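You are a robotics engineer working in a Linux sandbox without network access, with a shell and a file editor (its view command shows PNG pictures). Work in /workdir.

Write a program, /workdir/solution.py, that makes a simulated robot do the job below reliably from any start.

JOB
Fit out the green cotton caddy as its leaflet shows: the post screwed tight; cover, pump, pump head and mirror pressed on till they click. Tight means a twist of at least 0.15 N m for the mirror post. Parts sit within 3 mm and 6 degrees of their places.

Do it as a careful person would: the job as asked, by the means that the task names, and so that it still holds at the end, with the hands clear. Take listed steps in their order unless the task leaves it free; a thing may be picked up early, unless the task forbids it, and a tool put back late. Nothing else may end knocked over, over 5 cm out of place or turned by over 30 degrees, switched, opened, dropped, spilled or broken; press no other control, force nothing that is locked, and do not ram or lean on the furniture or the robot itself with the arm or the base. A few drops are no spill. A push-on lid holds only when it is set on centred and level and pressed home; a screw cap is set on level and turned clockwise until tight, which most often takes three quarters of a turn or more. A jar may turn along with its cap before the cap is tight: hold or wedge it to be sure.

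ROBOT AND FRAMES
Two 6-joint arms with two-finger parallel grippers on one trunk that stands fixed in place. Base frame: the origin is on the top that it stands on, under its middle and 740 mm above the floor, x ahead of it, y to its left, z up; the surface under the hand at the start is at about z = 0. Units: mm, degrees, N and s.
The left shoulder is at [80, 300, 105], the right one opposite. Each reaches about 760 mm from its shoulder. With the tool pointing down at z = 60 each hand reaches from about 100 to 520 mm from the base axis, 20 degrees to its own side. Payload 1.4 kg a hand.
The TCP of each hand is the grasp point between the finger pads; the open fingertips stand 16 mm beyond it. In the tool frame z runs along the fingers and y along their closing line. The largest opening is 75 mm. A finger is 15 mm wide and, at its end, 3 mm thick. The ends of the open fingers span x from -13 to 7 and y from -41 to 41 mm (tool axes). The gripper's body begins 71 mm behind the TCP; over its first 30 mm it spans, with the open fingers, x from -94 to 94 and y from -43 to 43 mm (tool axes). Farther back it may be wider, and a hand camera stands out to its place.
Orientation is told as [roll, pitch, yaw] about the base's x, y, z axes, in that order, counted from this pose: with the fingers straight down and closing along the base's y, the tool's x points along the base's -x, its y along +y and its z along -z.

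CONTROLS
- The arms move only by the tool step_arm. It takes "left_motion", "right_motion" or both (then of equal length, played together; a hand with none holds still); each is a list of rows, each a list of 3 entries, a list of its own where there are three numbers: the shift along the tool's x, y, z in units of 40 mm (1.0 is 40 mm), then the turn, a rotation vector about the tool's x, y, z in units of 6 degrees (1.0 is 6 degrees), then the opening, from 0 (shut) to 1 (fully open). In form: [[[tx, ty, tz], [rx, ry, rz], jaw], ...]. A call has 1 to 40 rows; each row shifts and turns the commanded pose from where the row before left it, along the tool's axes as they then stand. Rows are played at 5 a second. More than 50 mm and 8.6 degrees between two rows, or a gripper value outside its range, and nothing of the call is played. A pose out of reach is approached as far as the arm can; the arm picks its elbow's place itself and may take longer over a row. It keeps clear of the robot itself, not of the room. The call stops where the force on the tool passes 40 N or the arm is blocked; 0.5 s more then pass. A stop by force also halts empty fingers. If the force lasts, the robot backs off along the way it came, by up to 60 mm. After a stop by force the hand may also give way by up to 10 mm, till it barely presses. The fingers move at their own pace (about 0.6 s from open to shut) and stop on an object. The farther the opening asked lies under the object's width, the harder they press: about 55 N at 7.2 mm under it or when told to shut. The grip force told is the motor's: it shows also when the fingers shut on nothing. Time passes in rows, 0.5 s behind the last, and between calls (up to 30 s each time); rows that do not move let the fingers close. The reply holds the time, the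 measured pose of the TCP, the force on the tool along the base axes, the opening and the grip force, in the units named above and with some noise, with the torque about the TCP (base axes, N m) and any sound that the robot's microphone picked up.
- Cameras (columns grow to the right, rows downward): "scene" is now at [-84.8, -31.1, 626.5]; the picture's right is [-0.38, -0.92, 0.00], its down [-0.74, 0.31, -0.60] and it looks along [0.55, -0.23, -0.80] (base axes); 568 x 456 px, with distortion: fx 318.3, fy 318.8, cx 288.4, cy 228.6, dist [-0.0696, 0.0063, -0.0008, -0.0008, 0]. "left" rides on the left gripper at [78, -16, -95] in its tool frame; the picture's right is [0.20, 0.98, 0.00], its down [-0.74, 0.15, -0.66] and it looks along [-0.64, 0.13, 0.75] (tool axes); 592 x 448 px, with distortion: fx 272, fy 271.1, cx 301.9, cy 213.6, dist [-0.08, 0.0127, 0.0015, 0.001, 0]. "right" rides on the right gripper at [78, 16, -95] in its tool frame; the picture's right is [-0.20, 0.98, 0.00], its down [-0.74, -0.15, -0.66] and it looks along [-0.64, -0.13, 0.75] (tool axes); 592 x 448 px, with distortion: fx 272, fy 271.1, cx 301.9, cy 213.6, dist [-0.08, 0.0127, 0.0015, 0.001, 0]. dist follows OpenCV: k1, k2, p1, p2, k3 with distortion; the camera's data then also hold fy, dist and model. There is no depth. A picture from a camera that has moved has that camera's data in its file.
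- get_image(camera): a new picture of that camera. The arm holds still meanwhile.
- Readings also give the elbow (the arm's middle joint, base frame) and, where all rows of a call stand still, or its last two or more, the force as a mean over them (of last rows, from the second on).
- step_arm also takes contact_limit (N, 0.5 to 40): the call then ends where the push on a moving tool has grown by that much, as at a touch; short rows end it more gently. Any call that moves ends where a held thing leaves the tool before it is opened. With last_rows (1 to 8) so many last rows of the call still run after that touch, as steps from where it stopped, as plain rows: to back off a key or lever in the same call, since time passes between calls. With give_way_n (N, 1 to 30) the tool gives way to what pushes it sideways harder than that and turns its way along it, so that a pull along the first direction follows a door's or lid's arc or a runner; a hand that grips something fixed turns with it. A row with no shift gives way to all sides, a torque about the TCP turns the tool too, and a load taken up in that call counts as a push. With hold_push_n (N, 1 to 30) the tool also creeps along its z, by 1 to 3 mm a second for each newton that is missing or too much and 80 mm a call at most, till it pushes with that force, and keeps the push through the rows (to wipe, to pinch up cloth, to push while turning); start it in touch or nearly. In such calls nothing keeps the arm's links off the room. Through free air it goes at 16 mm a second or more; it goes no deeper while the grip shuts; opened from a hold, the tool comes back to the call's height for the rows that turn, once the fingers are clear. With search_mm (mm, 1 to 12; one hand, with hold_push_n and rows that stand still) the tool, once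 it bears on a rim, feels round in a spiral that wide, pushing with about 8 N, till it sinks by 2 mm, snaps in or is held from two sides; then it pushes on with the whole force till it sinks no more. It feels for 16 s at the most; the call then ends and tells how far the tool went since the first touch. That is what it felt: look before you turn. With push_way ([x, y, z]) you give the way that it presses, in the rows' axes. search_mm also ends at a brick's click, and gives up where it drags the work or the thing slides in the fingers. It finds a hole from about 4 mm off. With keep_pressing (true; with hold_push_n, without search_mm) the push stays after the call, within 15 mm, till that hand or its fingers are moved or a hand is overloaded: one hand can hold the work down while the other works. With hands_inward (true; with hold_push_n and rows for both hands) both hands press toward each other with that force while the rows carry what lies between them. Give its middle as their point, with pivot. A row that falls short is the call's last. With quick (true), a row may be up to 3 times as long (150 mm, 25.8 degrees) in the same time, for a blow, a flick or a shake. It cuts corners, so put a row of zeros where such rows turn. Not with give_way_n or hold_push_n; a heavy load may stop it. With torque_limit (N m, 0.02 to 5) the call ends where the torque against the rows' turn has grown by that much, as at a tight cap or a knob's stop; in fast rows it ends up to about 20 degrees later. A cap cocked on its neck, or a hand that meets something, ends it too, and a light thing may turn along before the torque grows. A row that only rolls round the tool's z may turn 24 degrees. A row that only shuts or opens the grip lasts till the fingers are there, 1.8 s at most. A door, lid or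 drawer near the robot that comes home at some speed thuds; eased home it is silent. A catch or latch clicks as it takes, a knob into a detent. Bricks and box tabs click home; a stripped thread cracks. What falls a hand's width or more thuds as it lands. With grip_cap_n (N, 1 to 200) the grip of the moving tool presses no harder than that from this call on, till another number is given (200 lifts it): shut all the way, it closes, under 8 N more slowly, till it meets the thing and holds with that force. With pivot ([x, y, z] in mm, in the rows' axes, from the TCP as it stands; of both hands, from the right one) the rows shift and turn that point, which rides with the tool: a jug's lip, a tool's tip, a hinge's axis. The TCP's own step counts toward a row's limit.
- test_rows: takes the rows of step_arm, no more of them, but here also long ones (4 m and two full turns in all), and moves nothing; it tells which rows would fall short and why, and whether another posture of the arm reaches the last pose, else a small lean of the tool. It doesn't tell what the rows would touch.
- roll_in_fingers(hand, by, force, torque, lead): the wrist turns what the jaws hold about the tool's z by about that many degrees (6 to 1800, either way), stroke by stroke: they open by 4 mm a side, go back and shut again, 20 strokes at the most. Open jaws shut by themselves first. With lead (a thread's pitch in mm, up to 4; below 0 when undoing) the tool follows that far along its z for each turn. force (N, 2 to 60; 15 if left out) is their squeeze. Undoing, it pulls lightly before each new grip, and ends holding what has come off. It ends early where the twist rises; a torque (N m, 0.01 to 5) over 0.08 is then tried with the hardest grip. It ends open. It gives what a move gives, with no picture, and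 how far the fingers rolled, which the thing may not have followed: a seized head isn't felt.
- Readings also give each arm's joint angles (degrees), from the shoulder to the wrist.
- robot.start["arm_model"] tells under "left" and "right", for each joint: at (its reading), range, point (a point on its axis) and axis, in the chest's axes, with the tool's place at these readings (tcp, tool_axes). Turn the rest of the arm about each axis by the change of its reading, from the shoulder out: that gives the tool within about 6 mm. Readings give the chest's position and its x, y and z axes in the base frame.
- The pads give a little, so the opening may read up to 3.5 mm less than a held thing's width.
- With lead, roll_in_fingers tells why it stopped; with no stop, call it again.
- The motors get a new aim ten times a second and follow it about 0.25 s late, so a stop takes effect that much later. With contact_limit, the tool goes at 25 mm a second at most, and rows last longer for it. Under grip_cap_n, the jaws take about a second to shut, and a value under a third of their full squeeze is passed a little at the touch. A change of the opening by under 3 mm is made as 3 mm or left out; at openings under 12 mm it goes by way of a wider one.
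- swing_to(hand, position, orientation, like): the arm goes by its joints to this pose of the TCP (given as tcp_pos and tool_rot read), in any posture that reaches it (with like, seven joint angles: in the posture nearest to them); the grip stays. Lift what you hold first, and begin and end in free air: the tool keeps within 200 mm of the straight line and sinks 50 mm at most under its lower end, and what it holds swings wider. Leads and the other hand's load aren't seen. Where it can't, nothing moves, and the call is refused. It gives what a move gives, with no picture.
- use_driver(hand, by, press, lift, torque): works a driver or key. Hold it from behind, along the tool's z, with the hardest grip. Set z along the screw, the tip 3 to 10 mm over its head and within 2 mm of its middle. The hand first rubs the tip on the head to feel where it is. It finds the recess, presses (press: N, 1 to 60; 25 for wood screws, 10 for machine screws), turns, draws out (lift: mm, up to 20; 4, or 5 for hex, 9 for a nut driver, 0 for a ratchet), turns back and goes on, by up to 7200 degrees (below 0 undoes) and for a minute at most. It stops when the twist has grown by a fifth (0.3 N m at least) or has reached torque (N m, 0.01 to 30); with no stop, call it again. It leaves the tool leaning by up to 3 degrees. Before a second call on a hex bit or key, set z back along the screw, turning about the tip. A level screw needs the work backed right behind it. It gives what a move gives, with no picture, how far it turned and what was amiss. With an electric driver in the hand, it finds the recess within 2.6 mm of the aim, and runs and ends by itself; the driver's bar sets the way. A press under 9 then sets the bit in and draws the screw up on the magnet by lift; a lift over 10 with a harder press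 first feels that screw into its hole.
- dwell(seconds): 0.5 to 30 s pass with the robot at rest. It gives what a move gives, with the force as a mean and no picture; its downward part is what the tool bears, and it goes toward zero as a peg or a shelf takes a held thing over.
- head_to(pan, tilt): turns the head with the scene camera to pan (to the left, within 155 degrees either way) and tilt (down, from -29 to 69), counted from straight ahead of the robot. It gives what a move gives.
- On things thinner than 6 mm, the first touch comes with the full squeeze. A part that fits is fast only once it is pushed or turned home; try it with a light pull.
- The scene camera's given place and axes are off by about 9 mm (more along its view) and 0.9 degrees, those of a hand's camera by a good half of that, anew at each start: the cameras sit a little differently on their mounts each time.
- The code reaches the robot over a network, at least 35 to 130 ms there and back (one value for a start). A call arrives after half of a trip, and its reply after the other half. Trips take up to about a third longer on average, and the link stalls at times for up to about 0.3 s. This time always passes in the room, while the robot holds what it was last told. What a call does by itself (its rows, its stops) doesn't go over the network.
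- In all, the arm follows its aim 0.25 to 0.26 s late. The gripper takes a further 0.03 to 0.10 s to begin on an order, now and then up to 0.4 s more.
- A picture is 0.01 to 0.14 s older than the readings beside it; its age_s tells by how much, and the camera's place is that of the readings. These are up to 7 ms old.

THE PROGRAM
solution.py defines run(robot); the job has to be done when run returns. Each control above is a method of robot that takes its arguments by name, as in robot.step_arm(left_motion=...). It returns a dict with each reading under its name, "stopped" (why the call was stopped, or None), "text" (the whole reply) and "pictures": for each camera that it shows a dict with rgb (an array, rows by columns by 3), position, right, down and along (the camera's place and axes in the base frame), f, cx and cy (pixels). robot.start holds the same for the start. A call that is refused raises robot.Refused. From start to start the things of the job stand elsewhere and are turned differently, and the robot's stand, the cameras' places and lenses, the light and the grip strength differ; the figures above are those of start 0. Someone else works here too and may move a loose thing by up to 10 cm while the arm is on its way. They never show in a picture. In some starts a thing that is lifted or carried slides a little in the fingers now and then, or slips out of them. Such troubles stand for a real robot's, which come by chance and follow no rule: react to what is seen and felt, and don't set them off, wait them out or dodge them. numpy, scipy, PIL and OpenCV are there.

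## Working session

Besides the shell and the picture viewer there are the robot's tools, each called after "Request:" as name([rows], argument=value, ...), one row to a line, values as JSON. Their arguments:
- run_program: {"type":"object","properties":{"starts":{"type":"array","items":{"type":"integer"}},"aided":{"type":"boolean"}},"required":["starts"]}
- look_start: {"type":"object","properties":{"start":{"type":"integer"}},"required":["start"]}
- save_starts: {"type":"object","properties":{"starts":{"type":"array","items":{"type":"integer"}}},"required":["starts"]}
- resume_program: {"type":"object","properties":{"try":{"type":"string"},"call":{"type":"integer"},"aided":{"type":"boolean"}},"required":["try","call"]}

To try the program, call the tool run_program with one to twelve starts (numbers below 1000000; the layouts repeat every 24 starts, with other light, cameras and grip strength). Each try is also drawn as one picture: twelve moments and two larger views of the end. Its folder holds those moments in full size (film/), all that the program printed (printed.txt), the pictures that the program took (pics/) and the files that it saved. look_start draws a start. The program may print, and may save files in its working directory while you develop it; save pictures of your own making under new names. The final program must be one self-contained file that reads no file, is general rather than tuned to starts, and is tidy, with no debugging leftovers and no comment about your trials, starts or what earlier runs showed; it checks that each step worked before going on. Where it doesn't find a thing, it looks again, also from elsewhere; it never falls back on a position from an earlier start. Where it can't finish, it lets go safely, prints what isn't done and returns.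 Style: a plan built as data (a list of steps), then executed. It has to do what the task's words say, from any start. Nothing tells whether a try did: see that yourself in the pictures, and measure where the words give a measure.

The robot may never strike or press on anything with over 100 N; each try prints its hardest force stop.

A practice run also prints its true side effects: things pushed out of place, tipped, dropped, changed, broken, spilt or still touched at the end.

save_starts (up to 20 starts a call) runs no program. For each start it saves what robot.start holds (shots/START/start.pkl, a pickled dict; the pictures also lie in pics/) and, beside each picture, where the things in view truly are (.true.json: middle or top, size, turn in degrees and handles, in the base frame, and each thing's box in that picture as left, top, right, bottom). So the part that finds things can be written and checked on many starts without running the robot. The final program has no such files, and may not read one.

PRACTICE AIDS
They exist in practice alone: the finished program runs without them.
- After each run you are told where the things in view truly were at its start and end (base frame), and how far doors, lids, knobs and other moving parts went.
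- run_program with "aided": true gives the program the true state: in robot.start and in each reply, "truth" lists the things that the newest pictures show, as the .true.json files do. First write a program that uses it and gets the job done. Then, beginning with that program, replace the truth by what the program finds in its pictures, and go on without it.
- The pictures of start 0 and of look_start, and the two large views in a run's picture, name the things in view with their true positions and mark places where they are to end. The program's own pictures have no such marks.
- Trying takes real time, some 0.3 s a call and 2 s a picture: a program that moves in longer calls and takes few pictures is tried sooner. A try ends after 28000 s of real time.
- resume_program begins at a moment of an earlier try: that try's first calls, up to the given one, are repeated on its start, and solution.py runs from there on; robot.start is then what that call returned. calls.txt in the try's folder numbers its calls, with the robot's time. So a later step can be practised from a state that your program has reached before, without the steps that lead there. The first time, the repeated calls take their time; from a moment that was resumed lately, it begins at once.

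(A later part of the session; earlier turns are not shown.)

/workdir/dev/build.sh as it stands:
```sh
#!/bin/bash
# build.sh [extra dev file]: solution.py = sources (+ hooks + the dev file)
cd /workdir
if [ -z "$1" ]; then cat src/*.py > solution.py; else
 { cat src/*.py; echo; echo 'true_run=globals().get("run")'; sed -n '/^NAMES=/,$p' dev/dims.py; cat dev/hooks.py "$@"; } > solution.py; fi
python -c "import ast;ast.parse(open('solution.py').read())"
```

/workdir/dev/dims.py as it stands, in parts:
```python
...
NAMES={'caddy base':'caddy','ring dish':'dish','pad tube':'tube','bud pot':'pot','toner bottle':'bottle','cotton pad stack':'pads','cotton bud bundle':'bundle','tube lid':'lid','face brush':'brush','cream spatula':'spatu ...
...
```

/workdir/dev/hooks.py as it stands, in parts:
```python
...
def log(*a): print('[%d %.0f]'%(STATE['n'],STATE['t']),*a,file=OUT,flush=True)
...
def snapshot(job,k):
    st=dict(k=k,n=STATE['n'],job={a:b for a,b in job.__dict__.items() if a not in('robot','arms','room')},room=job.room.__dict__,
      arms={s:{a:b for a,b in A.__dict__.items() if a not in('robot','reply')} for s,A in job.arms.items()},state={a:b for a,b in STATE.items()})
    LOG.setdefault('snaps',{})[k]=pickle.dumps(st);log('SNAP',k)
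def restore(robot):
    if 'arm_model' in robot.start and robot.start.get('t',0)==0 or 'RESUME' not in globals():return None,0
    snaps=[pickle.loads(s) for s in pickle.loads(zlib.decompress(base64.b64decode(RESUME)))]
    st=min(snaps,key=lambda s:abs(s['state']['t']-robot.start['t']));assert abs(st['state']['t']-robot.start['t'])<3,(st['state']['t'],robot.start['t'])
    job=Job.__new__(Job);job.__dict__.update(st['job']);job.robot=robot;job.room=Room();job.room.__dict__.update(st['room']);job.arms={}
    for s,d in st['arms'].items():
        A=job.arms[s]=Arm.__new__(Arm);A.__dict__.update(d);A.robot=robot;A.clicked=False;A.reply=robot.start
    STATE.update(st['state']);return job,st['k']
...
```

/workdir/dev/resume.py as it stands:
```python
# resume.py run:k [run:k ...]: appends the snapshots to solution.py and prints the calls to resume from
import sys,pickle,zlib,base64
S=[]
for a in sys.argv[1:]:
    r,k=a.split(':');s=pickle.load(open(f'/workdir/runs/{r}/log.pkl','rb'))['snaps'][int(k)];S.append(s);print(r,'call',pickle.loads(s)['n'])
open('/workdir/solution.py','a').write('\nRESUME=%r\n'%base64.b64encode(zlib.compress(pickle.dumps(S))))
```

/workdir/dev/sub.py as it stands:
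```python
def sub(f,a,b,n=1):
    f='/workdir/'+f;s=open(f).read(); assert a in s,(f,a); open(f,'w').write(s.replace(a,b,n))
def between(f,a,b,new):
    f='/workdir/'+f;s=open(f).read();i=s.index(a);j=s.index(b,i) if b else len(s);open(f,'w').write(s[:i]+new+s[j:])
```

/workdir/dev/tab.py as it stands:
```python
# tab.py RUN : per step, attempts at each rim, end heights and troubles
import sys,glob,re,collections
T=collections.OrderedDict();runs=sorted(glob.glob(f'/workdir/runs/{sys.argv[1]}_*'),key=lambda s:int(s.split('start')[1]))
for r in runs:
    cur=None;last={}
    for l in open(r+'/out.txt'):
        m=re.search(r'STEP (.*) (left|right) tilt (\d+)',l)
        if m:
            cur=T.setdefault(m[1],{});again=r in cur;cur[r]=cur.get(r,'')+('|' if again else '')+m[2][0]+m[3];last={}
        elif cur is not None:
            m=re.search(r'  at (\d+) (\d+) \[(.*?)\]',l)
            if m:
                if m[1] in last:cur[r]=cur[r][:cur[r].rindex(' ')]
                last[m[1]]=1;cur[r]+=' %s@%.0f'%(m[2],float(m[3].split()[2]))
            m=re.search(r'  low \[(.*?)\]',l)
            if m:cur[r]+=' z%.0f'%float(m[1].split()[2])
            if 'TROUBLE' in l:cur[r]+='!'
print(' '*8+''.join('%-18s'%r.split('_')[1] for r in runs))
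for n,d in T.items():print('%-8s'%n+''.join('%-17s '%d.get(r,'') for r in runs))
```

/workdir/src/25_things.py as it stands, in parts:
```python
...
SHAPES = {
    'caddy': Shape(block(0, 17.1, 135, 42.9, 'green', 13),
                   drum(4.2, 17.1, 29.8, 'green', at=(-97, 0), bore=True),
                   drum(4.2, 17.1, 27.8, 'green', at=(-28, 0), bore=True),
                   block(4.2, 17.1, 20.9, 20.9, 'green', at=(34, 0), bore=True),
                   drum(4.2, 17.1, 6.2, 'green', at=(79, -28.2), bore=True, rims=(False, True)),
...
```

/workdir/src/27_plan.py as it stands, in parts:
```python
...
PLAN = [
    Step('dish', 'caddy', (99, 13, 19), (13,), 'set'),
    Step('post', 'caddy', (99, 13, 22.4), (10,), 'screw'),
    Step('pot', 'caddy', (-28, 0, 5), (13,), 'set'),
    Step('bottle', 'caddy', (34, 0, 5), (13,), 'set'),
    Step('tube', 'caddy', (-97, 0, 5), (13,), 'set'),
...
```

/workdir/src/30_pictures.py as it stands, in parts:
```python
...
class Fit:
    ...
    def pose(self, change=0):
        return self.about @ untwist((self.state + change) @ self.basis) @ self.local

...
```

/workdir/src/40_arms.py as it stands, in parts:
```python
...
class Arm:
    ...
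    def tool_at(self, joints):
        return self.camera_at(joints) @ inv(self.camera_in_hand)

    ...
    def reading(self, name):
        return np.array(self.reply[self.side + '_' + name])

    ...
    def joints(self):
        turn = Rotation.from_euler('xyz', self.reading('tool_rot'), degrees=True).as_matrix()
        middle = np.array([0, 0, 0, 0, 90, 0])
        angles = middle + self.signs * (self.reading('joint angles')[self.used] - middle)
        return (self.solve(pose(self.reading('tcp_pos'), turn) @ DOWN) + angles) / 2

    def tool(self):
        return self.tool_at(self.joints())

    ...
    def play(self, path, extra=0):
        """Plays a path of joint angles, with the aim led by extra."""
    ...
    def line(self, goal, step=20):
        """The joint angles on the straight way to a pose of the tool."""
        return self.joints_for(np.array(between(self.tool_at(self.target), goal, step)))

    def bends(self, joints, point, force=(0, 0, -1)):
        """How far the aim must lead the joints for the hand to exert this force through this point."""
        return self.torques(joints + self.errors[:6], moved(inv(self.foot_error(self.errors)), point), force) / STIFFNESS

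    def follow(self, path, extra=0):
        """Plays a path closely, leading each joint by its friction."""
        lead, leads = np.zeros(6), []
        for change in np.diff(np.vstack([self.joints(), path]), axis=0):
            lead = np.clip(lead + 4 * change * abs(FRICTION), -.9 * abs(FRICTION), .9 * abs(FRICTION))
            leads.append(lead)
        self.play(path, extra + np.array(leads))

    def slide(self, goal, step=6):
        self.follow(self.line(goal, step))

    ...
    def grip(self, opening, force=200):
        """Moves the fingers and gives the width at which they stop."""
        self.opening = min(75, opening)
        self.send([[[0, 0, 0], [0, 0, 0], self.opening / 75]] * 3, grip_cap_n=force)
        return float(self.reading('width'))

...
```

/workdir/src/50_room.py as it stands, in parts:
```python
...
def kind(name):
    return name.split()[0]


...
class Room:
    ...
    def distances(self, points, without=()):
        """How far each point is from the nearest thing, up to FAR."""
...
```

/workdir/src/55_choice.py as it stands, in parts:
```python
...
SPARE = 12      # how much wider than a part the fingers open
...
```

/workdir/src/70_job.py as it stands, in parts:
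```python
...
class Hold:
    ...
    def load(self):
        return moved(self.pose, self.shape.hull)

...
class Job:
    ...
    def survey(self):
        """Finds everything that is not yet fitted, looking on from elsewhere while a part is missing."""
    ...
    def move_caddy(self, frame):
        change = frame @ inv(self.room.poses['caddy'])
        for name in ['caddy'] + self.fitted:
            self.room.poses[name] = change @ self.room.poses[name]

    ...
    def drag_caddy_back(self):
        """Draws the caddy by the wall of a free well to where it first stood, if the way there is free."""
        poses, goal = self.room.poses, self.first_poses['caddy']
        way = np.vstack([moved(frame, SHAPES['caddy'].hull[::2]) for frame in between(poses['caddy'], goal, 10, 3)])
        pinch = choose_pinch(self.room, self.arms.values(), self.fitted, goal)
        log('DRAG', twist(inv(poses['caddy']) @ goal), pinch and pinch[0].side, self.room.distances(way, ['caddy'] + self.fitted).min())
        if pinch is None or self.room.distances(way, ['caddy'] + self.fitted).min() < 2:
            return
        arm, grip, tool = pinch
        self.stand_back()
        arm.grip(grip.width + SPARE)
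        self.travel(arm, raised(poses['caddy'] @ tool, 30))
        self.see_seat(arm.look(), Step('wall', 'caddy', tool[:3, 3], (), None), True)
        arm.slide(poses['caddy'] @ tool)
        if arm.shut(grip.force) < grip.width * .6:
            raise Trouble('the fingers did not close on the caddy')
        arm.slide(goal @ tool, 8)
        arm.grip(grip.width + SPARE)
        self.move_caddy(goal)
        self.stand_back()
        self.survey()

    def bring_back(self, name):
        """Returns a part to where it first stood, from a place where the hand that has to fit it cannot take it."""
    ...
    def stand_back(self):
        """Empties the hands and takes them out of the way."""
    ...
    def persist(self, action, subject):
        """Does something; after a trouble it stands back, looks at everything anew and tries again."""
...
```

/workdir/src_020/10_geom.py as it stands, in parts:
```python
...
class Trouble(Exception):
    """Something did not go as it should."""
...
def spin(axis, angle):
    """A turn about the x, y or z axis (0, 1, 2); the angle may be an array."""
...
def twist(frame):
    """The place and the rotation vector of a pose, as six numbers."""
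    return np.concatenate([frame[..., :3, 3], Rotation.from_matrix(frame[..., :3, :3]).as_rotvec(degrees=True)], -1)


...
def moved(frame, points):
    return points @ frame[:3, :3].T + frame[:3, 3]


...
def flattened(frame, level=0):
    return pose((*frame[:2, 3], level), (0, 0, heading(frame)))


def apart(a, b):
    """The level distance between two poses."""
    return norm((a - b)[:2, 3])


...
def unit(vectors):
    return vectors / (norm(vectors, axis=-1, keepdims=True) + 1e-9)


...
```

Request:
run_program(starts=[0,8,14,16], aided=true)

```text
start 0: the program ran to its end; ended at 1106 s after 1048 calls; force stops 0; side effects: none; picture: runs/021_start0/film.png
truly, at the start (base frame, mm): caddy base middle [257.0, -157.0, 16.0], turned -101.0 degrees; ring dish middle [370.0, -285.0, 7.0], turned -92.0 degrees; pad tube middle [263.0, 45.0, 39.0], turned -94.0 degrees; bud pot middle [414.0, -132.0, 20.0], turned -55.0 degrees; toner bottle middle [484.0, 115.0, 35.0], turned -83.0 degrees; cotton pad stack middle [222.0, 144.0, 15.0], turned -63.0 degrees; cotton pad stack middle [377.0, 137.0, 15.0], turned -98.0 degrees; cotton bud bundle middle [477.0, -35.0, 36.0], turned -128.0 degrees; tube lid middle [388.0, 21.0, 14.0], turned -83.0 degrees; face brush middle [313.0, -406.0, 78.0], turned -105.0 degrees; cream spatula middle [361.0, -419.0, 68.0], turned -15.0 degrees; mirror post middle [373.0, -213.0, 49.0], turned -81.0 degrees; toner pump middle [264.0, -392.0, 39.0], turned -105.0 degrees; bud cover middle [465.0, -240.0, 27.0], turned -98.0 degrees; pump head middle [479.0, -308.0, 11.0], turned -89.0 degrees; swivel mirror middle [416.0, -434.0, 84.0], turned -105.0 degrees
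truly, at the end (base frame, mm): caddy base middle [257.0, -157.0, 16.0], turned -101.0 degrees; ring dish middle [249.0, -257.0, 26.0], turned -52.0 degrees; pad tube middle [276.0, -63.0, 44.0], turned -101.0 degrees; bud pot middle [262.0, -130.0, 25.0], turned -40.0 degrees; toner bottle middle [249.0, -191.0, 40.0], turned 169.0 degrees; cotton pad stack middle [276.0, -63.0, 54.0], turned -77.0 degrees; cotton pad stack middle [276.0, -63.0, 24.0], turned -130.0 degrees; cotton bud bundle middle [261.0, -131.0, 45.0], turned -121.0 degrees; tube lid middle [276.0, -64.0, 90.0], turned -102.0 degrees; face brush middle [214.0, -230.0, 57.0], turned -42.0 degrees; cream spatula middle [207.0, -264.0, 47.0], turned 79.0 degrees; mirror post middle [250.0, -257.0, 71.0], turned -28.0 degrees; toner pump middle [249.0, -191.0, 58.0], turned -64.0 degrees; bud cover middle [262.0, -130.0, 62.0], turned -51.0 degrees; pump head middle [249.0, -191.0, 94.0], turned -57.0 degrees; swivel mirror middle [250.0, -257.0, 151.0], turned -101.0 degrees
Trying again: the lid has been moved.

start 8: the program ran to its end; ended at 1180 s after 1342 calls; force stops 0; side effects: none; picture: runs/021_start8/film.png
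truly, at the start (base frame, mm): caddy base middle [237.0, -57.0, 16.0], turned -112.0 degrees; ring dish middle [392.0, -71.0, 7.0], turned -95.0 degrees; pad tube middle [186.0, 138.0, 39.0], turned -67.0 degrees; bud pot middle [379.0, 54.0, 20.0], turned -87.0 degrees; toner bottle middle [479.0, 223.0, 35.0], turned -113.0 degrees; cotton pad stack middle [235.0, 220.0, 15.0], turned -92.0 degrees; cotton pad stack middle [409.0, 145.0, 15.0], turned -104.0 degrees; cotton bud bundle middle [466.0, 77.0, 36.0], turned -93.0 degrees; tube lid middle [288.0, 136.0, 14.0], turned -88.0 degrees; face brush middle [371.0, -329.0, 78.0], turned -70.0 degrees; cream spatula middle [418.0, -312.0, 68.0], turned 20.0 degrees; mirror post middle [250.0, -256.0, 49.0], turned -88.0 degrees; toner pump middle [324.0, -346.0, 39.0], turned -70.0 degrees; bud cover middle [469.0, -61.0, 27.0], turned -94.0 degrees; pump head middle [420.0, -138.0, 11.0], turned -122.0 degrees; swivel mirror middle [471.0, -293.0, 84.0], turned -70.0 degrees
truly, at the end (base frame, mm): caddy base middle [237.0, -57.0, 16.0], turned -112.0 degrees; ring dish middle [210.0, -154.0, 25.0], turned -71.0 degrees; pad tube middle [272.0, 33.0, 44.0], turned -67.0 degrees; bud pot middle [247.0, -31.0, 25.0], turned -52.0 degrees; toner bottle middle [223.0, -89.0, 40.0], turned -112.0 degrees; cotton pad stack middle [272.0, 33.0, 54.0], turned -118.0 degrees; cotton pad stack middle [272.0, 33.0, 24.0], turned -116.0 degrees; cotton bud bundle middle [246.0, -30.0, 45.0], turned -125.0 degrees; tube lid middle [272.0, 32.0, 90.0], turned -119.0 degrees; face brush middle [181.0, -120.0, 57.0], turned -24.0 degrees; cream spatula middle [168.0, -152.0, 47.0], turned 68.0 degrees; mirror post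 middle [211.0, -154.0, 71.0], turned -3.0 degrees; toner pump middle [223.0, -89.0, 58.0], turned -39.0 degrees; bud cover middle [247.0, -31.0, 62.0], turned -70.0 degrees; pump head middle [223.0, -89.0, 94.0], turned -95.0 degrees; swivel mirror middle [211.0, -154.0, 151.0], turned -112.0 degrees
Trying again: the pot has been moved.

start 14: the program ran to its end; ended at 1128 s after 1988 calls; force stops 0; side effects: none; picture: runs/021_start14/film.png
truly, at the start (base frame, mm): caddy base middle [246.0, -49.0, 16.0], turned -88.0 degrees; ring dish middle [390.0, -130.0, 7.0], turned -84.0 degrees; pad tube middle [287.0, 137.0, 39.0], turned -94.0 degrees; bud pot middle [431.0, 14.0, 20.0], turned -91.0 degrees; toner bottle middle [478.0, 169.0, 35.0], turned -124.0 degrees; cotton pad stack middle [180.0, 242.0, 15.0], turned -61.0 degrees; cotton pad stack middle [279.0, 239.0, 15.0], turned -102.0 degrees; cotton bud bundle middle [483.0, 95.0, 36.0], turned -97.0 degrees; tube lid middle [382.0, 135.0, 14.0], turned -95.0 degrees; face brush middle [275.0, -333.0, 78.0], turned -75.0 degrees; cream spatula middle [323.0, -320.0, 68.0], turned 15.0 degrees; mirror post middle [322.0, -242.0, 49.0], turned -61.0 degrees; toner pump middle [227.0, -346.0, 39.0], turned -75.0 degrees; bud cover middle [475.0, -66.0, 27.0], turned -75.0 degrees; pump head middle [396.0, -209.0, 11.0], turned -57.0 degrees; swivel mirror middle [378.0, -305.0, 84.0], turned -75.0 degrees
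truly, at the end (base frame, mm): caddy base middle [246.0, -49.0, 16.0], turned -88.0 degrees; ring dish middle [263.0, -148.0, 26.0], turned -75.0 degrees; pad tube middle [242.0, 47.0, 44.0], turned -113.0 degrees; bud pot middle [245.0, -21.0, 25.0], turned -114.0 degrees; toner bottle middle [247.0, -83.0, 40.0], turned -178.0 degrees; cotton pad stack middle [242.0, 47.0, 24.0], turned -149.0 degrees; cotton pad stack middle [243.0, 48.0, 54.0], turned -112.0 degrees; cotton bud bundle middle [244.0, -22.0, 45.0], turned -132.0 degrees; tube lid middle [242.0, 47.0, 90.0], turned -123.0 degrees; face brush middle [221.0, -129.0, 57.0], turned -18.0 degrees; cream spatula middle [223.0, -164.0, 47.0], turned 92.0 degrees; mirror post middle [263.0, -147.0, 71.0], turned 30.0 degrees; toner pump middle [247.0, -83.0, 58.0], turned 96.0 degrees; bud cover middle [245.0, -21.0, 62.0], turned -33.0 degrees; pump head middle [247.0, -83.0, 94.0], turned -22.0 degrees; swivel mirror middle [263.0, -147.0, 151.0], turned -88.0 degrees

start 16: the program ran to its end; ended at 1068 s after 1496 calls; force stops 0; side effects: none; picture: runs/021_start16/film.png
truly, at the start (base frame, mm): caddy base middle [229.0, -49.0, 16.0], turned -111.0 degrees; ring dish middle [385.0, -65.0, 7.0], turned -88.0 degrees; pad tube middle [290.0, 140.0, 39.0], turned -90.0 degrees; bud pot middle [474.0, 0.0, 20.0], turned -101.0 degrees; toner bottle middle [460.0, 173.0, 35.0], turned -124.0 degrees; cotton pad stack middle [207.0, 172.0, 15.0], turned -68.0 degrees; cotton pad stack middle [374.0, 223.0, 15.0], turned -86.0 degrees; cotton bud bundle middle [486.0, 107.0, 36.0], turned -98.0 degrees; tube lid middle [378.0, 107.0, 14.0], turned -85.0 degrees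; face brush middle [308.0, -335.0, 78.0], turned -83.0 degrees; cream spatula middle [358.0, -329.0, 68.0], turned 7.0 degrees; mirror post middle [394.0, -240.0, 49.0], turned -117.0 degrees; toner pump middle [258.0, -341.0, 39.0], turned -83.0 degrees; bud cover middle [415.0, -148.0, 27.0], turned -112.0 degrees; pump head middle [460.0, -233.0, 11.0], turned -121.0 degrees; swivel mirror middle [414.0, -322.0, 84.0], turned -83.0 degrees
truly, at the end (base frame, mm): caddy base middle [229.0, -49.0, 16.0], turned -111.0 degrees; ring dish middle [205.0, -147.0, 26.0], turned -90.0 degrees; pad tube middle [263.0, 41.0, 44.0], turned -108.0 degrees; bud pot middle [239.0, -23.0, 25.0], turned -126.0 degrees; toner bottle middle [216.0, -81.0, 40.0], turned 158.0 degrees; cotton pad stack middle [263.0, 40.0, 24.0], turned -64.0 degrees; cotton pad stack middle [263.0, 40.0, 54.0], turned -125.0 degrees; cotton bud bundle middle [239.0, -24.0, 45.0], turned -138.0 degrees; tube lid middle [263.0, 40.0, 90.0], turned -107.0 degrees; face brush middle [174.0, -113.0, 57.0], turned -30.0 degrees; cream spatula middle [162.0, -145.0, 47.0], turned 69.0 degrees; mirror post middle [205.0, -147.0, 71.0], turned -21.0 degrees; toner pump middle [216.0, -81.0, 58.0], turned -31.0 degrees; bud cover middle [239.0, -23.0, 62.0], turned -77.0 degrees; pump head middle [216.0, -81.0, 94.0], turned -75.0 degrees; swivel mirror middle [205.0, -147.0, 151.0], turned -111.0 degrees
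```

```bash
cd /workdir; python dev/tab.py 021; for s in 0 8 14 16; do echo == $s; grep -h "TRUTH\|WATCH\|TROUBLE\|fingers\|SLID\|SAYS\|real s\|SURVEY" runs/021_start$s/out.txt | grep -v "heard: snap" | cut -c1-200 | head -14; done; cat runs/021_start0/printed.txt
```

```text
        start0            start8            start14           start16           
dish    r5 1@5 z0         r10 1@5 z-1       r5 1@7 z-0        r5 1@5 z-0        
post    r0 1@4 z4         r0 4@5 z5         r0 1@4 z4         r0 1@4 z4         
pot     r5 1@6 z-0        l5!|r10 1@8 z-1   l5 2@7 z0         l20 1@7 z-0       
bottle  l25 1@2 z-1       l10 1@5 z-0       l15 1@5 z-1       l15 1@6 z-1       
tube    r10!|l5 1@2 z-0   l10 1@5 z-0       l10 1@5 z0        l10 1@5 z-0       
pads 1  l10 1@66          l5 1@66           l5 1@67           l5 1@66           
pads 2  l10 1@35          l5 1@37           l5 1@39           l5 1@35           
bundle  r15 1@29 z-0      l15 1@30 z-1      l10 1@27 z-1      l10 1@27 z2       
pump    r15 1@44 1@4 z0   r15 1@45 3@3 z-1  r0 1@45 1@4 z-0   r15 1@44 1@5 z-1  
cover   r10 1@38 2@2 z-0  r10 1@39 1@3 z-1  r10 1@37 1@2 z1   r10 1@38 1@3 z-1  
head    r10 1@5 z-1       r10 1@6 z-0       r5 1@6 z-0        r10 1@6 z-1       
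lid     l10 1@-1 z-0      l5 1@2 z-2        l5 1@-1 z-1       l5 1@-1 z-1       
spatula r10 1@10 z-1      r5 1@7 z-0        r10 1@7 z0        r10 1@8 z-0       
brush   r5 1@10 z0        r10 1@11 z0       r10 1@9 z-0       r10 1@8 z1        
mirror  r10 1@4 z1        r15 1@5 z2        r10 1@3 z1        r16 1@4 z2        
== 0
[8 12] SURVEY missing [] cadd 0 leaf -1 rack -1 pump 2 brus 3 spat 3 mirr 3 dish 3 post 2 pot 3 bott 4 tube 2 pads 2 pads 2 bund 2 cove 2 head 2 lid 1 cup -1
[47 117]   fingers [ 0.2 -0.6 -0.4 -0.   0.   0. ] [0.54, 0.91, 0.01, 212.0, 1.0]
[92 215]   fingers [-0.1 -0.2 -0.  -0.   0.   0. ] [0.52, 0.96, 0.0, 213.0, 1.0]
[237 526]    TRUTH mirror post [250.0, -257.0, 75.0] -> [250.0, -257.0, 71.0] yaw -28.0 tilt 0
[303 622]   WATCH lid [0.31, 0.15, 0.38, 57.0, 0.89]
[303 622] TROUBLE the lid has been moved
[308 632] SURVEY missing [] cadd 0 leaf -1 rack -1 pump 2 brus 3 spat 2 mirr 2 dish 2 post 1 pot 1 bott 1 tube 2 pads 3 pads 3 bund 2 cove 3 head 4 lid 1 cup -1
[464 870]    TRUTH toner pump [249.0, -191.0, 61.0] -> [249.0, -191.0, 58.0] yaw -64.0 tilt 0
[502 916]    TRUTH bud cover [261.0, -130.0, 65.0] -> [262.0, -130.0, 62.0] yaw -51.0 tilt 0
[533 956]    TRUTH pump head [249.0, -191.0, 100.0] -> [249.0, -191.0, 94.0] yaw -57.0 tilt 0
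[655 1106] real s 916
== 8
[8 13] SURVEY missing [] cadd 0 leaf -1 rack -1 pump 0 brus 0 spat 0 mirr 1 dish 1 post 1 pot 0 bott 1 tube 1 pads 1 pads 1 bund 3 cove 2 head 2 lid 1 cup -1
[50 128]   fingers [ 0.4 -0.2 -0.5 -0.  -0.  -0. ] [0.47, 0.82, 0.07, 212.0, 1.0]
[91 212]   fingers [-0.  -0.1 -0.1 -0.   0.   0. ] [0.52, 0.84, 0.01, 213.0, 1.0]
[238 541]    TRUTH mirror post [212.0, -154.0, 75.0] -> [211.0, -154.0, 71.0] yaw -3.0 tilt 0
[238 541]   WATCH pot [0.24, 0.16, 0.96, 70.0, 1.0]
[238 541] TROUBLE the pot has been moved
[243 551] SURVEY missing [] cadd 0 leaf -1 rack -1 pump 3 brus 3 spat 3 mirr 3 dish 2 post 1 pot 1 bott 4 tube 3 pads 1 pads 1 bund 5 cove 2 head 1 lid 5 cup -1
[467 938]    TRUTH toner pump [222.0, -89.0, 62.0] -> [223.0, -89.0, 58.0] yaw -39.0 tilt 0
[502 982]    TRUTH bud cover [246.0, -31.0, 66.0] -> [247.0, -31.0, 62.0] yaw -70.0 tilt 0
[533 1022]    TRUTH pump head [223.0, -89.0, 100.0] -> [223.0, -89.0, 94.0] yaw -95.0 tilt 0
[655 1180] real s 981
== 14
[8 12] SURVEY missing [] cadd 0 leaf -1 rack -1 pump 3 brus 3 spat 3 mirr 3 dish 3 post 3 pot 2 bott 4 tube 1 pads 2 pads 2 bund 3 cove 3 head 3 lid 2 cup -1
[54 137]   fingers [ 0.6 -0.4 -0.7 -0.  -0.  -0. ] [0.45, 0.76, 0.11, 212.0, 1.0]
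[97 224]   fingers [-0.3  0.5 -0.3 -0.  -0.  -0. ] [0.38, 0.79, 0.03, 213.0, 1.0]
[235 516]    TRUTH mirror post [263.0, -147.0, 75.0] -> [263.0, -147.0, 71.0] yaw 30.0 tilt 0
[249 539]   SLID
[279 579]   SLID
[460 896]    TRUTH toner pump [247.0, -82.0, 63.0] -> [247.0, -83.0, 58.0] yaw 96.0 tilt 0
[496 939]    TRUTH bud cover [245.0, -21.0, 64.0] -> [245.0, -21.0, 62.0] yaw -33.0 tilt 0
[528 982]    TRUTH pump head [247.0, -82.0, 100.0] -> [247.0, -83.0, 94.0] yaw -22.0 tilt 0
[649 1128] real s 986
== 16
[8 13] SURVEY missing [] cadd 0 leaf -1 rack -1 pump 7 brus 7 spat 7 mirr 6 dish 2 post 3 pot 2 bott 0 tube 2 pads 1 pads 0 bund 1 cove 3 head 5 lid 2 cup -1
[49 131]   fingers [ 0.3 -1.3  0.2 -0.  -0.  -0. ] [0.56, 0.92, 0.0, 212.0, 1.0]
[90 218]   fingers [ 0.   0.8 -2.  -0.   0.   0. ] [0.47, 0.86, 0.06, 213.0, 1.0]
[232 526]    TRUTH mirror post [205.0, -146.0, 75.0] -> [205.0, -147.0, 71.0] yaw -21.0 tilt 0
[447 836]    TRUTH toner pump [216.0, -81.0, 64.0] -> [216.0, -81.0, 58.0] yaw -31.0 tilt 0
[484 879]    TRUTH bud cover [239.0, -24.0, 66.0] -> [239.0, -23.0, 62.0] yaw -77.0 tilt 0
[515 922]    TRUTH pump head [216.0, -81.0, 100.0] -> [216.0, -81.0, 94.0] yaw -75.0 tilt 0
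[636 1068] real s 926
Trying again: the lid has been moved.
```

```bash
cd /workdir; cat > dev/x4.py <<'E'
_do=Job.do
def _logged_do(job,step):
    STATE['quiet']=[a for a,v in NAMES.items() if v==kind(step.part)][0];k=PLAN.index(step)
    if k not in LOG.get('snaps',{}):snapshot(job,k)
    _do(job,step)
Job.do=_logged_do
ONCE=set()
def once(k):
    if k in ONCE:return False
    ONCE.add(k);return True
_stroke=Job.stroke
def stroke(arm,foot,way):
    STATE['strokes']=STATE.get('strokes',0)+1
    if STATE['strokes']==6:raise Trouble('injected in screwing')
    return _stroke(arm,foot,way)
Job.stroke=staticmethod(stroke)
_inspect=Job.inspect
def inspect(job,arm,step):
    _inspect(job,arm,step)
    if step.part in('pads 1','pads 2','spatula','dish','lid','bundle') and once(step.part):
        job.fitted.remove(step.part);del job.room.poses[step.part];raise Trouble('injected in inspect')
Job.inspect=inspect
_sl=sight_loose
def sight_loose(picture,room,names,ro):
    r=_sl(picture,room,names,ro)
    if STATE.get('hide'):
        if picture.rgb.shape[1]!=592:r={k:v for k,v in r.items() if k not in STATE['hide']}
        else:log('  HANDLOOK',names,{k:round(min(apart(v,T) for n,T in TP if n==kind(k)),1) for k,v in r.items()})
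    return r
def main(robot):
    global TP
    job,first=restore(robot)
    c=job.first_poses['caddy'];job.first_poses['caddy']=pose((-5,-30,0))@c@spin(2,5)
    for step in PLAN:
        if step.part=='pot':
            p=job.first_poses['pot'];opts=[pose((x,y,0))@p for x in(-40,0,40) for y in(-40,0,40) if x or y]
            job.first_poses['pot']=max(opts,key=lambda T:job.room.distances(moved(T,SHAPES['pot'].hull),['pot']).min()-abs(T[0,3]-400)/10)
            log('BRING',p[:3,3],job.first_poses['pot'][:3,3]);job.bring_back('pot');job.stand_back()
            TP=[(kind(n),T) for n,T in job.room.poses.items()]
            STATE['hide']=['head','pads 2','cover','lid','bottle'];job.survey();STATE['hide']=None
        job.persist(job.do,step)
    job.stand_back()
E
dev/build.sh dev/x4.py; python dev/resume.py 021_start0:0 021_start14:0
```

```text
021_start0 call 92
021_start14 call 97
```

Request:
resume_program(try="021_start0", call=92, aided=true)

```text
start 0: the program ran to its end; ended at 1723 s after 1535 calls; force stops 0; side effects: none; picture: runs/022_start0/film.png
truly, at the start (base frame, mm): caddy base middle [257.0, -157.0, 16.0], turned -101.0 degrees; ring dish middle [370.0, -285.0, 7.0], turned -92.0 degrees; pad tube middle [263.0, 45.0, 39.0], turned -94.0 degrees; bud pot middle [414.0, -132.0, 20.0], turned -55.0 degrees; toner bottle middle [484.0, 115.0, 35.0], turned -83.0 degrees; cotton pad stack middle [222.0, 144.0, 15.0], turned -63.0 degrees; cotton pad stack middle [377.0, 137.0, 15.0], turned -98.0 degrees; cotton bud bundle middle [477.0, -35.0, 36.0], turned -128.0 degrees; tube lid middle [388.0, 21.0, 14.0], turned -83.0 degrees; face brush middle [313.0, -406.0, 78.0], turned -105.0 degrees; cream spatula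 middle [361.0, -419.0, 68.0], turned -15.0 degrees; mirror post middle [373.0, -213.0, 49.0], turned -81.0 degrees; toner pump middle [264.0, -392.0, 39.0], turned -105.0 degrees; bud cover middle [465.0, -240.0, 27.0], turned -98.0 degrees; pump head middle [479.0, -308.0, 11.0], turned -89.0 degrees; swivel mirror middle [416.0, -434.0, 84.0], turned -105.0 degrees
truly, at the end (base frame, mm): caddy base middle [250.0, -165.0, 16.0], turned -97.0 degrees; ring dish middle [250.0, -265.0, 25.0], turned -97.0 degrees; pad tube middle [262.0, -69.0, 44.0], turned -107.0 degrees; bud pot middle [253.0, -137.0, 25.0], turned -38.0 degrees; toner bottle middle [245.0, -199.0, 40.0], turned 173.0 degrees; cotton pad stack middle [263.0, -69.0, 54.0], turned -83.0 degrees; cotton pad stack middle [261.0, -69.0, 24.0], turned -131.0 degrees; cotton bud bundle middle [252.0, -138.0, 45.0], turned -120.0 degrees; tube lid middle [261.0, -69.0, 90.0], turned -103.0 degrees; face brush middle [212.0, -240.0, 57.0], turned -30.0 degrees; cream spatula middle [208.0, -274.0, 47.0], turned 83.0 degrees; mirror post middle [251.0, -265.0, 71.0], turned -28.0 degrees; toner pump middle [245.0, -199.0, 58.0], turned -66.0 degrees; bud cover middle [253.0, -137.0, 62.0], turned -51.0 degrees; pump head middle [245.0, -199.0, 94.0], turned -58.0 degrees; swivel mirror middle [251.0, -265.0, 151.0], turned -97.0 degrees
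Trying again: the dish has been moved.
Trying again: injected in inspect.
Trying again: injected in screwing.
Trying again: injected in inspect.
Trying again: injected in inspect.
Trying again: the pads 2 is not where it was.
Trying again: the pads 2 is not where it was.
Trying again: injected in inspect.
Trying again: injected in inspect.
Trying again: injected in inspect.
Trying again: the spatula is not where it was.
Trying again: the spatula is not where it was.
```

```bash
cd /workdir; grep -h "TRUTH\|WATCH\|TROUBLE\|SLID\|SAYS\|real s\|SURVEY\|DRAG\|BRING\|HANDLOOK\|on seat\|STEP" runs/022_start0/out.txt | grep -v "heard: snap" | cut -c1-170
```

```text
[92 215] DRAG [30.4  1.4  0.   0.   0.   5. ] left 38.42961422990866
[105 246]    TRUTH caddy base [257.0, -157.0, 16.0] -> [256.0, -159.0, 16.0] yaw -101.0 tilt 0
[105 246] SURVEY missing [] cadd 0 leaf -1 rack -1 pump 2 brus 3 spat 3 mirr 3 dish 2 post 1 pot 0 bott 1 tube 1 pads 1 pads 1 bund 2 cove 1 head 1 lid 2 cup -1
[105 246] STEP dish right tilt 5 cost 2.9
[121 285]   WATCH dish [0.16, 0.0, 0.88, 32.0, 0.55]
[121 285] TROUBLE the dish has been moved
[125 292] SURVEY missing [] cadd 0 leaf -1 rack -1 pump 2 brus 3 spat 3 mirr 3 dish 3 post 1 pot 0 bott 1 tube 1 pads 1 pads 1 bund 2 cove 1 head 1 lid 2 cup -1
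[125 292] DRAG [29.4  2.4  0.   0.   0.   4.5] left 38.429614229908715
[138 331] SURVEY missing [] cadd 0 leaf -1 rack -1 pump 1 brus 2 spat 2 mirr 2 dish 2 post 2 pot 1 bott 2 tube 0 pads 2 pads 1 bund 1 cove 3 head 3 lid 1 cup -1
[138 331] STEP dish right tilt 0 cost 6.6
[169 383] TROUBLE injected in inspect
[173 390]   on seat dish [ 0.1 -0.1 -0.9  0.   0.   0. ] [0.73, 0.77, 0.02, 63.0, 1.0]
[173 390] SURVEY missing [] cadd 0 leaf -1 rack -1 pump 2 brus 3 spat 2 mirr 2 post 2 pot 2 bott 3 tube 1 pads 2 pads 2 bund 1 cove 3 head 1 lid 1 cup -1 dish 0
[173 390] DRAG [27.5  1.7  0.   0.   0.   3.8] left 38.429614229908715
[186 431] SURVEY missing [] cadd 0 leaf -1 rack -1 pump 4 brus 5 spat 1 mirr 1 dish 0 post 1 pot 1 bott 1 tube 1 pads 1 pads 2 bund 1 cove 1 head 2 lid 1 cup -1
[186 431] STEP post right tilt 0 cost 2.2
[243 558] TROUBLE injected in screwing
[254 579] SURVEY missing [] cadd 0 leaf -1 rack -1 pump 3 brus 4 spat 1 mirr 1 dish 0 post 1 pot 1 bott 3 tube 3 pads 2 pads 2 bund 3 cove 0 head 2 lid 4 cup -1
[254 579] DRAG [26.7  3.8  0.   0.   0.   3.2] left 38.429614229908715
[267 619] SURVEY missing [] cadd 0 leaf -1 rack -1 pump 4 brus 5 spat 2 mirr 3 dish 1 post 1 pot 1 bott 4 tube 4 pads 3 pads 3 bund 4 cove 1 head 3 lid 5 cup -1
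[267 619] STEP post right tilt 0 cost 2.1
[327 768] BRING [ 406.8 -141.9    0. ] [ 366.8 -181.9    0. ]
[327 768] STEP pot right tilt 10 cost 2.6
[339 784]    TRUTH bud pot [414.0, -132.0, 20.0] -> [413.0, -131.0, 36.0] yaw -55.0 tilt 1
[352 806]    TRUTH bud pot [413.0, -131.0, 36.0] -> [372.0, -172.0, 20.0] yaw -58.0 tilt 0
[352 806] SURVEY missing ['bottle', 'pads 2', 'cover', 'head', 'lid'] cadd 0 leaf -1 rack -1 pump 3 brus 4 spat 1 mirr 2 dish 0 post 2 pot 4 tube 5 pads 4 bund 4 cup -1
[354 818] SURVEY missing ['bottle', 'pads 2', 'cover', 'head', 'lid'] cadd 0 leaf -1 rack -1 pump 3 brus 4 spat 1 mirr 2 dish 0 post 2 pot 4 tube 5 pads 4 bund 4 cup -1
[356 827] SURVEY missing ['bottle', 'pads 2', 'cover', 'head', 'lid'] cadd 0 leaf -1 rack -1 pump 5 brus 5 spat 7 mirr 7 dish 0 post 2 pot 9 tube 9 pads 9 bund 9 cup -1
[358 836]   HANDLOOK ['bottle', 'pads 2', 'cover', 'head', 'lid'] {'bottle': np.float64(2.6), 'pads 2': np.float64(0.9), 'cover': np.float64(2.8), 'head': np.float64(2.9)
[358 836] SURVEY missing [] cadd 0 leaf -1 rack -1 pump 5 brus 5 spat 7 mirr 7 dish 0 post 2 pot 9 tube 9 pads 9 bund 9 cup -1 bott 11 pads 9 cove 7 head 10 lid 11
[358 836] DRAG [32.5  7.8  0.   0.   0.   3. ] left 38.429614229908715
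[373 879] SURVEY missing [] cadd 0 leaf -1 rack -1 pump 2 brus 1 spat 5 mirr 4 dish 1 post 3 pot 3 bott 6 tube 4 pads 2 pads 3 bund 3 cove 3 head 4 lid 2 cup -1
[373 879] STEP pot right tilt 5 cost 2.8
[401 925] DRAG [26.9  3.3  0.   0.   0.   3.1] right 38.429614229908715
[417 957]    TRUTH caddy base [253.0, -161.0, 16.0] -> [250.0, -165.0, 16.0] yaw -97.0 tilt 0
[417 957]    TRUTH ring dish [249.0, -261.0, 25.0] -> [250.0, -265.0, 25.0] yaw -97.0 tilt 0
[417 957]    TRUTH bud pot [258.0, -133.0, 25.0] -> [254.0, -137.0, 25.0] yaw -37.0 tilt 0
[417 957]    TRUTH mirror post [250.0, -261.0, 71.0] -> [251.0, -265.0, 71.0] yaw -28.0 tilt 0
[417 957] SURVEY missing [] cadd 0 leaf -1 rack -1 pump 2 brus 2 spat 4 mirr 4 dish 1 post 2 pot 1 bott 4 tube 5 pads 2 pads 1 bund 2 cove 3 head 3 lid 1 cup -1
[417 957] STEP bottle left tilt 25 cost 4.6
[491 1059] STEP tube right tilt 10 cost 2.1
[522 1103] STEP pads 1 left tilt 10 cost 4.7
[557 1155] TROUBLE injected in inspect
[562 1165]   on seat pads 1 [-0.1 -0.6 -2.9  0.   0.   0. ] [0.89, 0.94, 0.0, 28.0, 0.67]
[562 1165] SURVEY missing [] cadd 0 leaf -1 rack -1 pump 5 brus 6 spat 2 mirr 3 dish 1 post 2 pot 1 bott 0 tube 1 pads 2 bund 8 cove 9 head 8 lid 1 cup -1 pads 0
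[562 1165] STEP pads 2 left tilt 10 cost 4.8
[588 1214] TROUBLE injected in inspect
[593 1224] SURVEY missing [] cadd 0 leaf -1 rack -1 pump 2 brus 3 spat 2 mirr 3 dish 1 post 2 pot 1 bott 0 tube 1 pads 0 pads 348 bund 9 cove 9 head 8 lid 1 cup -1
[593 1224] STEP pads 2 left tilt 10 cost 5.3
[597 1244] TROUBLE the pads 2 is not where it was
[602 1252] SURVEY missing [] cadd 0 leaf -1 rack -1 pump 2 brus 3 spat 2 mirr 3 dish 1 post 2 pot 1 bott 0 tube 1 pads 0 pads 348 bund 3 cove 9 head 8 lid 1 cup -1
[602 1252] STEP pads 2 left tilt 10 cost 5.3
[606 1270] TROUBLE the pads 2 is not where it was
[611 1277]   on seat pads 2 [-0.6  0.4  0.3  0.   0.   0. ] [0.6, 1.0, 0.0, 45.0, 1.0]
[611 1277] SURVEY missing [] cadd 0 leaf -1 rack -1 pump 2 brus 3 spat 2 mirr 3 dish 1 post 2 pot 1 bott 0 tube 1 pads 0 bund 3 cove 9 head 8 lid 1 cup -1 pads 1
[611 1277] STEP bundle right tilt 15 cost 3.4
[641 1324] TROUBLE injected in inspect
[646 1333]   on seat bundle [-0.2  0.1  0.4  0.   0.   0. ] [0.57, 0.89, 0.0, 37.0, 0.61]
[646 1333] SURVEY missing [] cadd 0 leaf -1 rack -1 pump 3 brus 3 spat 2 mirr 3 dish 1 post 2 pot 0 bott 0 tube 1 pads 0 pads 1 cove 9 head 9 lid 3 cup -1 bund 2
[646 1333] STEP pump right tilt 15 cost 6.2
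[683 1405] STEP cover right tilt 10 cost 2.3
[688 1411]    TRUTH toner pump [245.0, -199.0, 63.0] -> [246.0, -199.0, 58.0] yaw -66.0 tilt 0
[726 1454] STEP head right tilt 10 cost 2.2
[731 1461]    TRUTH bud cover [253.0, -137.0, 67.0] -> [253.0, -137.0, 62.0] yaw -51.0 tilt 0
[757 1488] STEP lid left tilt 10 cost 2.8
[764 1503]    TRUTH pump head [245.0, -199.0, 100.0] -> [245.0, -199.0, 94.0] yaw -58.0 tilt 0
[790 1532] TROUBLE injected in inspect
[795 1541]   on seat lid [ 0.7  0.2 -0.5  0.   0.  -0. ] [0.71, 0.75, 0.94, 69.0, 1.0]
[795 1541] SURVEY missing [] cadd 0 leaf -1 rack -1 brus 3 spat 1 mirr 2 dish 1 post 2 pot 0 bott 1 tube 0 pads 0 pads 1 bund 2 pump 1 cove 0 head 1 cup -1 lid 1
[795 1541] STEP spatula right tilt 10 cost 3.6
[825 1582] TROUBLE injected in inspect
[830 1592] SURVEY missing [] cadd 0 leaf -1 rack -1 brus 5 mirr 6 dish 1 post 2 pot 0 bott 1 tube 0 pads 0 pads 1 bund 2 pump 1 cove 0 head 1 lid 1 spat 206 cup -1
[830 1592] STEP spatula right tilt 10 cost 4.0
[834 1608] TROUBLE the spatula is not where it was
[839 1614] SURVEY missing [] cadd 0 leaf -1 rack -1 brus 4 mirr 6 dish 1 post 2 pot 0 bott 1 tube 0 pads 0 pads 1 bund 2 pump 1 cove 0 head 1 lid 1 spat 206 cup -1
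[839 1614] STEP spatula right tilt 10 cost 4.1
[843 1628] TROUBLE the spatula is not where it was
[848 1634]   on seat spatula [-0.6  0.6  0.7  0.   0.   0. ] [0.81, 0.72, 0.11, 34.0, 0.77]
[848 1634] SURVEY missing [] cadd 0 leaf -1 rack -1 brus 4 mirr 6 dish 1 post 2 pot 0 bott 1 tube 0 pads 0 pads 1 bund 2 pump 1 cove 0 head 1 lid 1 cup -1 spat 1
[848 1634] STEP brush right tilt 5 cost 1.9
[877 1680] STEP mirror right tilt 10 cost 2.3
[911 1723] real s 1232
```

```bash
cd /workdir; cat > dev/calls.py <<'E'
# calls.py run first last side
import sys,pickle,numpy as np
np.set_printoptions(precision=1,suppress=True,linewidth=200)
L=pickle.load(open(f'/workdir/runs/{sys.argv[1]}/log.pkl','rb'));s=sys.argv[4]
for c in L['calls']:
    if int(sys.argv[2])<=c['n']<=int(sys.argv[3]) and c['name']=='step_arm':
        r=c['rd'];k=c['k'];m=[x for x in k if x.endswith('motion')][0]
        print(c['n'],r['t'],m[0],len(k[m]),r[s+'_tcp_pos'],r[s+'_tool_rot'],r[s+'_ft_force'],r[s+'_width'],r[s+'_grip_force'],r.get('stopped') or '')
E
python dev/calls.py 022_start0 92 104 left; python dev/calls.py 022_start0 401 414 right; sed -n 1,8p runs/022_start0/out.txt | cut -c1-200
```

```text
93 221.2 l 3 [199.7, 509.1, 224.8] [-3.6, -26.8, 55.6] [0.4, -0.3, -0.2] 27.7 0.1 
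94 227.0 l 26 [220.4, -121.7, 140.9] [-0.9, -15.9, -96.2] [-5.9, 10.9, -5.1] 27.7 0.1 
95 228.4 l 4 [218.6, -124.0, 56.7] [-2.7, -12.8, -96.1] [3.9, -10.2, 1.9] 27.7 0.1 
97 230.8 l 6 [218.4, -125.9, 33.8] [-2.2, -14.1, -96.7] [0.8, 0.3, 1.7] 27.7 0.1 
98 232.6 l 3 [217.5, -125.7, 32.3] [-2.6, -14.0, -96.2] [0.0, 0.0, 2.4] 16.4 27.2 
99 233.8 l 3 [217.5, -125.7, 32.3] [-2.6, -14.0, -96.2] [-0.4, 0.5, 2.6] 16.4 27.1 
100 235.4 l 5 [214.0, -129.0, 32.2] [-2.6, -7.6, -92.7] [-0.3, 12.5, -0.9] 16.4 27.5 
101 236.7 l 3 [212.6, -139.4, 32.2] [-2.5, -9.4, -90.8] [0.0, 7.7, 0.1] 27.7 0.2 
102 239.5 l 10 [213.1, -155.4, 224.8] [5.3, -31.6, -94.0] [-1.5, 7.0, -4.9] 27.7 0.0 
103 245.5 l 27 [201.9, 510.1, 226.1] [-3.9, -26.7, 55.3] [2.2, 1.3, 3.1] 27.7 0.0 
402 929.8 r 8 [255.2, -132.9, 226.7] [3.3, -15.8, 37.4] [-0.1, -0.4, -1.1] 60.5 0.0 
403 933.6 r 16 [208.6, -482.4, 232.0] [2.3, -25.5, -51.9] [3.3, -1.5, 4.6] 60.5 0.1 
404 934.4 r 1 [208.0, -482.3, 224.8] [2.3, -25.4, -52.0] [1.6, -0.4, 3.0] 60.5 0.1 
405 935.8 r 3 [207.9, -481.9, 223.9] [2.4, -25.2, -52.1] [2.6, -1.0, 3.3] 25.4 0.0 
406 940.0 r 18 [229.4, -62.6, 132.6] [2.7, -11.4, 76.9] [0.7, -1.3, 0.2] 25.4 0.0 
407 941.4 r 4 [231.7, -56.8, 62.5] [2.3, -12.4, 77.3] [1.0, 0.6, 2.7] 25.4 0.1 
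409 943.7 r 6 [227.7, -56.9, 27.5] [2.9, -11.8, 77.9] [0.7, -0.6, 2.1] 25.4 0.0 
410 945.3 r 3 [227.3, -57.0, 27.6] [3.0, -11.8, 77.8] [1.2, -0.6, 2.7] 14.4 30.6 
411 946.5 r 3 [227.3, -57.0, 27.6] [3.0, -11.8, 77.8] [0.9, -0.8, 3.2] 14.4 30.4 
412 948.0 r 4 [223.1, -65.9, 27.5] [3.4, -16.2, 80.2] [1.2, 8.5, -2.5] 14.4 31.2 
413 949.3 r 3 [224.4, -80.6, 26.9] [2.7, -13.1, 80.7] [2.1, 5.3, -0.6] 25.7 0.0 
414 952.0 r 10 [225.5, -85.9, 215.8] [1.3, -14.7, 81.0] [-1.0, -0.3, -3.9] 25.7 0.0 
[92 215] SNAP 0
[92 215] DRAG [30.4  1.4  0.   0.   0.   5. ] left 38.42961422990866
[96 228]   caddy [-0.   0.8  0.6  0.1 -0.2 -0.2] [0.73, 0.91, 0.0, 572.0, 0.67]
[105 246]    TRUTH caddy base [257.0, -157.0, 16.0] -> [256.0, -159.0, 16.0] yaw -101.0 tilt 0
[105 246] SURVEY missing [] cadd 0 leaf -1 rack -1 pump 2 brus 3 spat 3 mirr 3 dish 2 post 1 pot 0 bott 1 tube 1 pads 1 pads 1 bund 2 cove 1 head 1 lid 2 cup -1
[105 246] STEP dish right tilt 5 cost 2.9
[110 265]   part post [ 1.8  0.4 -0.1  0.   0.   0. ] [0.66, 0.99, 0.0, 252.0, 1.0]
[110 265]   part cover [ 0.8  1.4 -0.4  0.   0.   0. ] [0.7, 0.97, 0.01, 128.0, 0.82]
```

```bash
cd /workdir; python - <<'E'
exec(open('/workdir/dev/sub.py').read())
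f='src/70_job.py'
sub(f,"""        arm.slide(goal @ tool, 8)
        arm.grip(grip.width + SPARE)
        self.move_caddy(goal)
""","""        for force in range(4, 24, 3):
            rest, path = (goal @ tool - arm.tool())[:3, 3] * [1, 1, 0], arm.line(goal @ tool, 8)
            log('  drag', force, rest, arm.reading('ft_force'), twist(inv(goal @ tool) @ arm.tool()))
            if norm(rest) < 6:
                break
            arm.follow(path, arm.bends(path, arm.tool_at(path)[:, :3, 3], force * unit(rest) + [0, 0, 3]))
        arm.play(arm.joints()[None])
        arm.grip(grip.width + SPARE)
        self.move_caddy(flattened(arm.tool() @ inv(tool)))
""")
E
cat > dev/x5.py <<'E'
def main(robot):
    job,first=restore(robot);c=job.first_poses['caddy']
    for T in (pose((-5,-30,0))@c@spin(2,5),pose((-55,-40,0))@c@spin(2,-10),c,pose((-50,30,0))@c@spin(2,15),c):
        job.first_poses['caddy']=T;job.drag_caddy_back();log('END',twist(inv(T)@job.room.poses['caddy']))
E
dev/build.sh dev/x5.py; python dev/resume.py 021_start0:0 021_start14:0
```

```text
021_start0 call 92
021_start14 call 97
```

Request:
resume_program(try="021_start0", call=92, aided=true)

```text
start 0: the program ran to its end; ended at 317 s after 149 calls; force stops 0; side effects: none; picture: runs/023_start0/film.png
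truly, at the start (base frame, mm): caddy base middle [257.0, -157.0, 16.0], turned -101.0 degrees; ring dish middle [370.0, -285.0, 7.0], turned -92.0 degrees; pad tube middle [263.0, 45.0, 39.0], turned -94.0 degrees; bud pot middle [414.0, -132.0, 20.0], turned -55.0 degrees; toner bottle middle [484.0, 115.0, 35.0], turned -83.0 degrees; cotton pad stack middle [222.0, 144.0, 15.0], turned -63.0 degrees; cotton pad stack middle [377.0, 137.0, 15.0], turned -98.0 degrees; cotton bud bundle middle [477.0, -35.0, 36.0], turned -128.0 degrees; tube lid middle [388.0, 21.0, 14.0], turned -83.0 degrees; face brush middle [313.0, -406.0, 78.0], turned -105.0 degrees; cream spatula middle [361.0, -419.0, 68.0], turned -15.0 degrees; mirror post middle [373.0, -213.0, 49.0], turned -81.0 degrees; toner pump middle [264.0, -392.0, 39.0], turned -105.0 degrees; bud cover middle [465.0, -240.0, 27.0], turned -98.0 degrees; pump head middle [479.0, -308.0, 11.0], turned -89.0 degrees; swivel mirror middle [416.0, -434.0, 84.0], turned -105.0 degrees
truly, at the end (base frame, mm): caddy base middle [299.0, -210.0, 16.0], turned -94.0 degrees; ring dish middle [370.0, -285.0, 7.0], turned -92.0 degrees; pad tube middle [263.0, 45.0, 39.0], turned -94.0 degrees; toner bottle middle [484.0, 115.0, 35.0], turned -83.0 degrees; cotton bud bundle middle [477.0, -35.0, 36.0], turned -128.0 degrees; face brush middle [313.0, -406.0, 78.0], turned -105.0 degrees; cream spatula middle [361.0, -419.0, 68.0], turned -15.0 degrees; mirror post middle [373.0, -213.0, 49.0], turned -81.0 degrees; toner pump middle [264.0, -392.0, 39.0], turned -105.0 degrees; bud cover middle [465.0, -240.0, 27.0], turned -98.0 degrees; pump head middle [479.0, -308.0, 11.0], turned -89.0 degrees; swivel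 mirror middle [416.0, -434.0, 84.0], turned -105.0 degrees; parts block middle [337.0, -412.0, 26.0], turned -15.0 degrees; drawer pull middle [410.0, 202.0, 14.0], turned -90.0 degrees; caddy leaflet middle [629.0, -161.0, 133.0], turned -89.0 degrees; drawer pull middle [454.0, 202.0, 14.0], turned -90.0 degrees
ain(Spy(robot))
         ~~~~^^^^^^^^^^^^
  File "solution.py", line 1770, in main
    job.first_poses['caddy']=T;job.drag_caddy_back();log('END',twist(inv(T)@job.room.poses['caddy']))
                               ~~~~~~~~~~~~~~~~~~~^^
  File "solution.py", line 1627, in drag_caddy_back
    self.see_seat(arm.look(), Step('wall', 'caddy', tool[:3, 3], (), None), True)
    ~~~~~~~~~~~~~^^^^^^^^^^^^^^^^^^^^^^^^^^^^^^^^^^^^^^^^^^^^^^^^^^^^^^^^^^^^^^^^
  File "solution.py", line 1366, in see_seat
    raise Trouble('the caddy is not where it was')
<run_path>.Trouble: the caddy is not where it was
```

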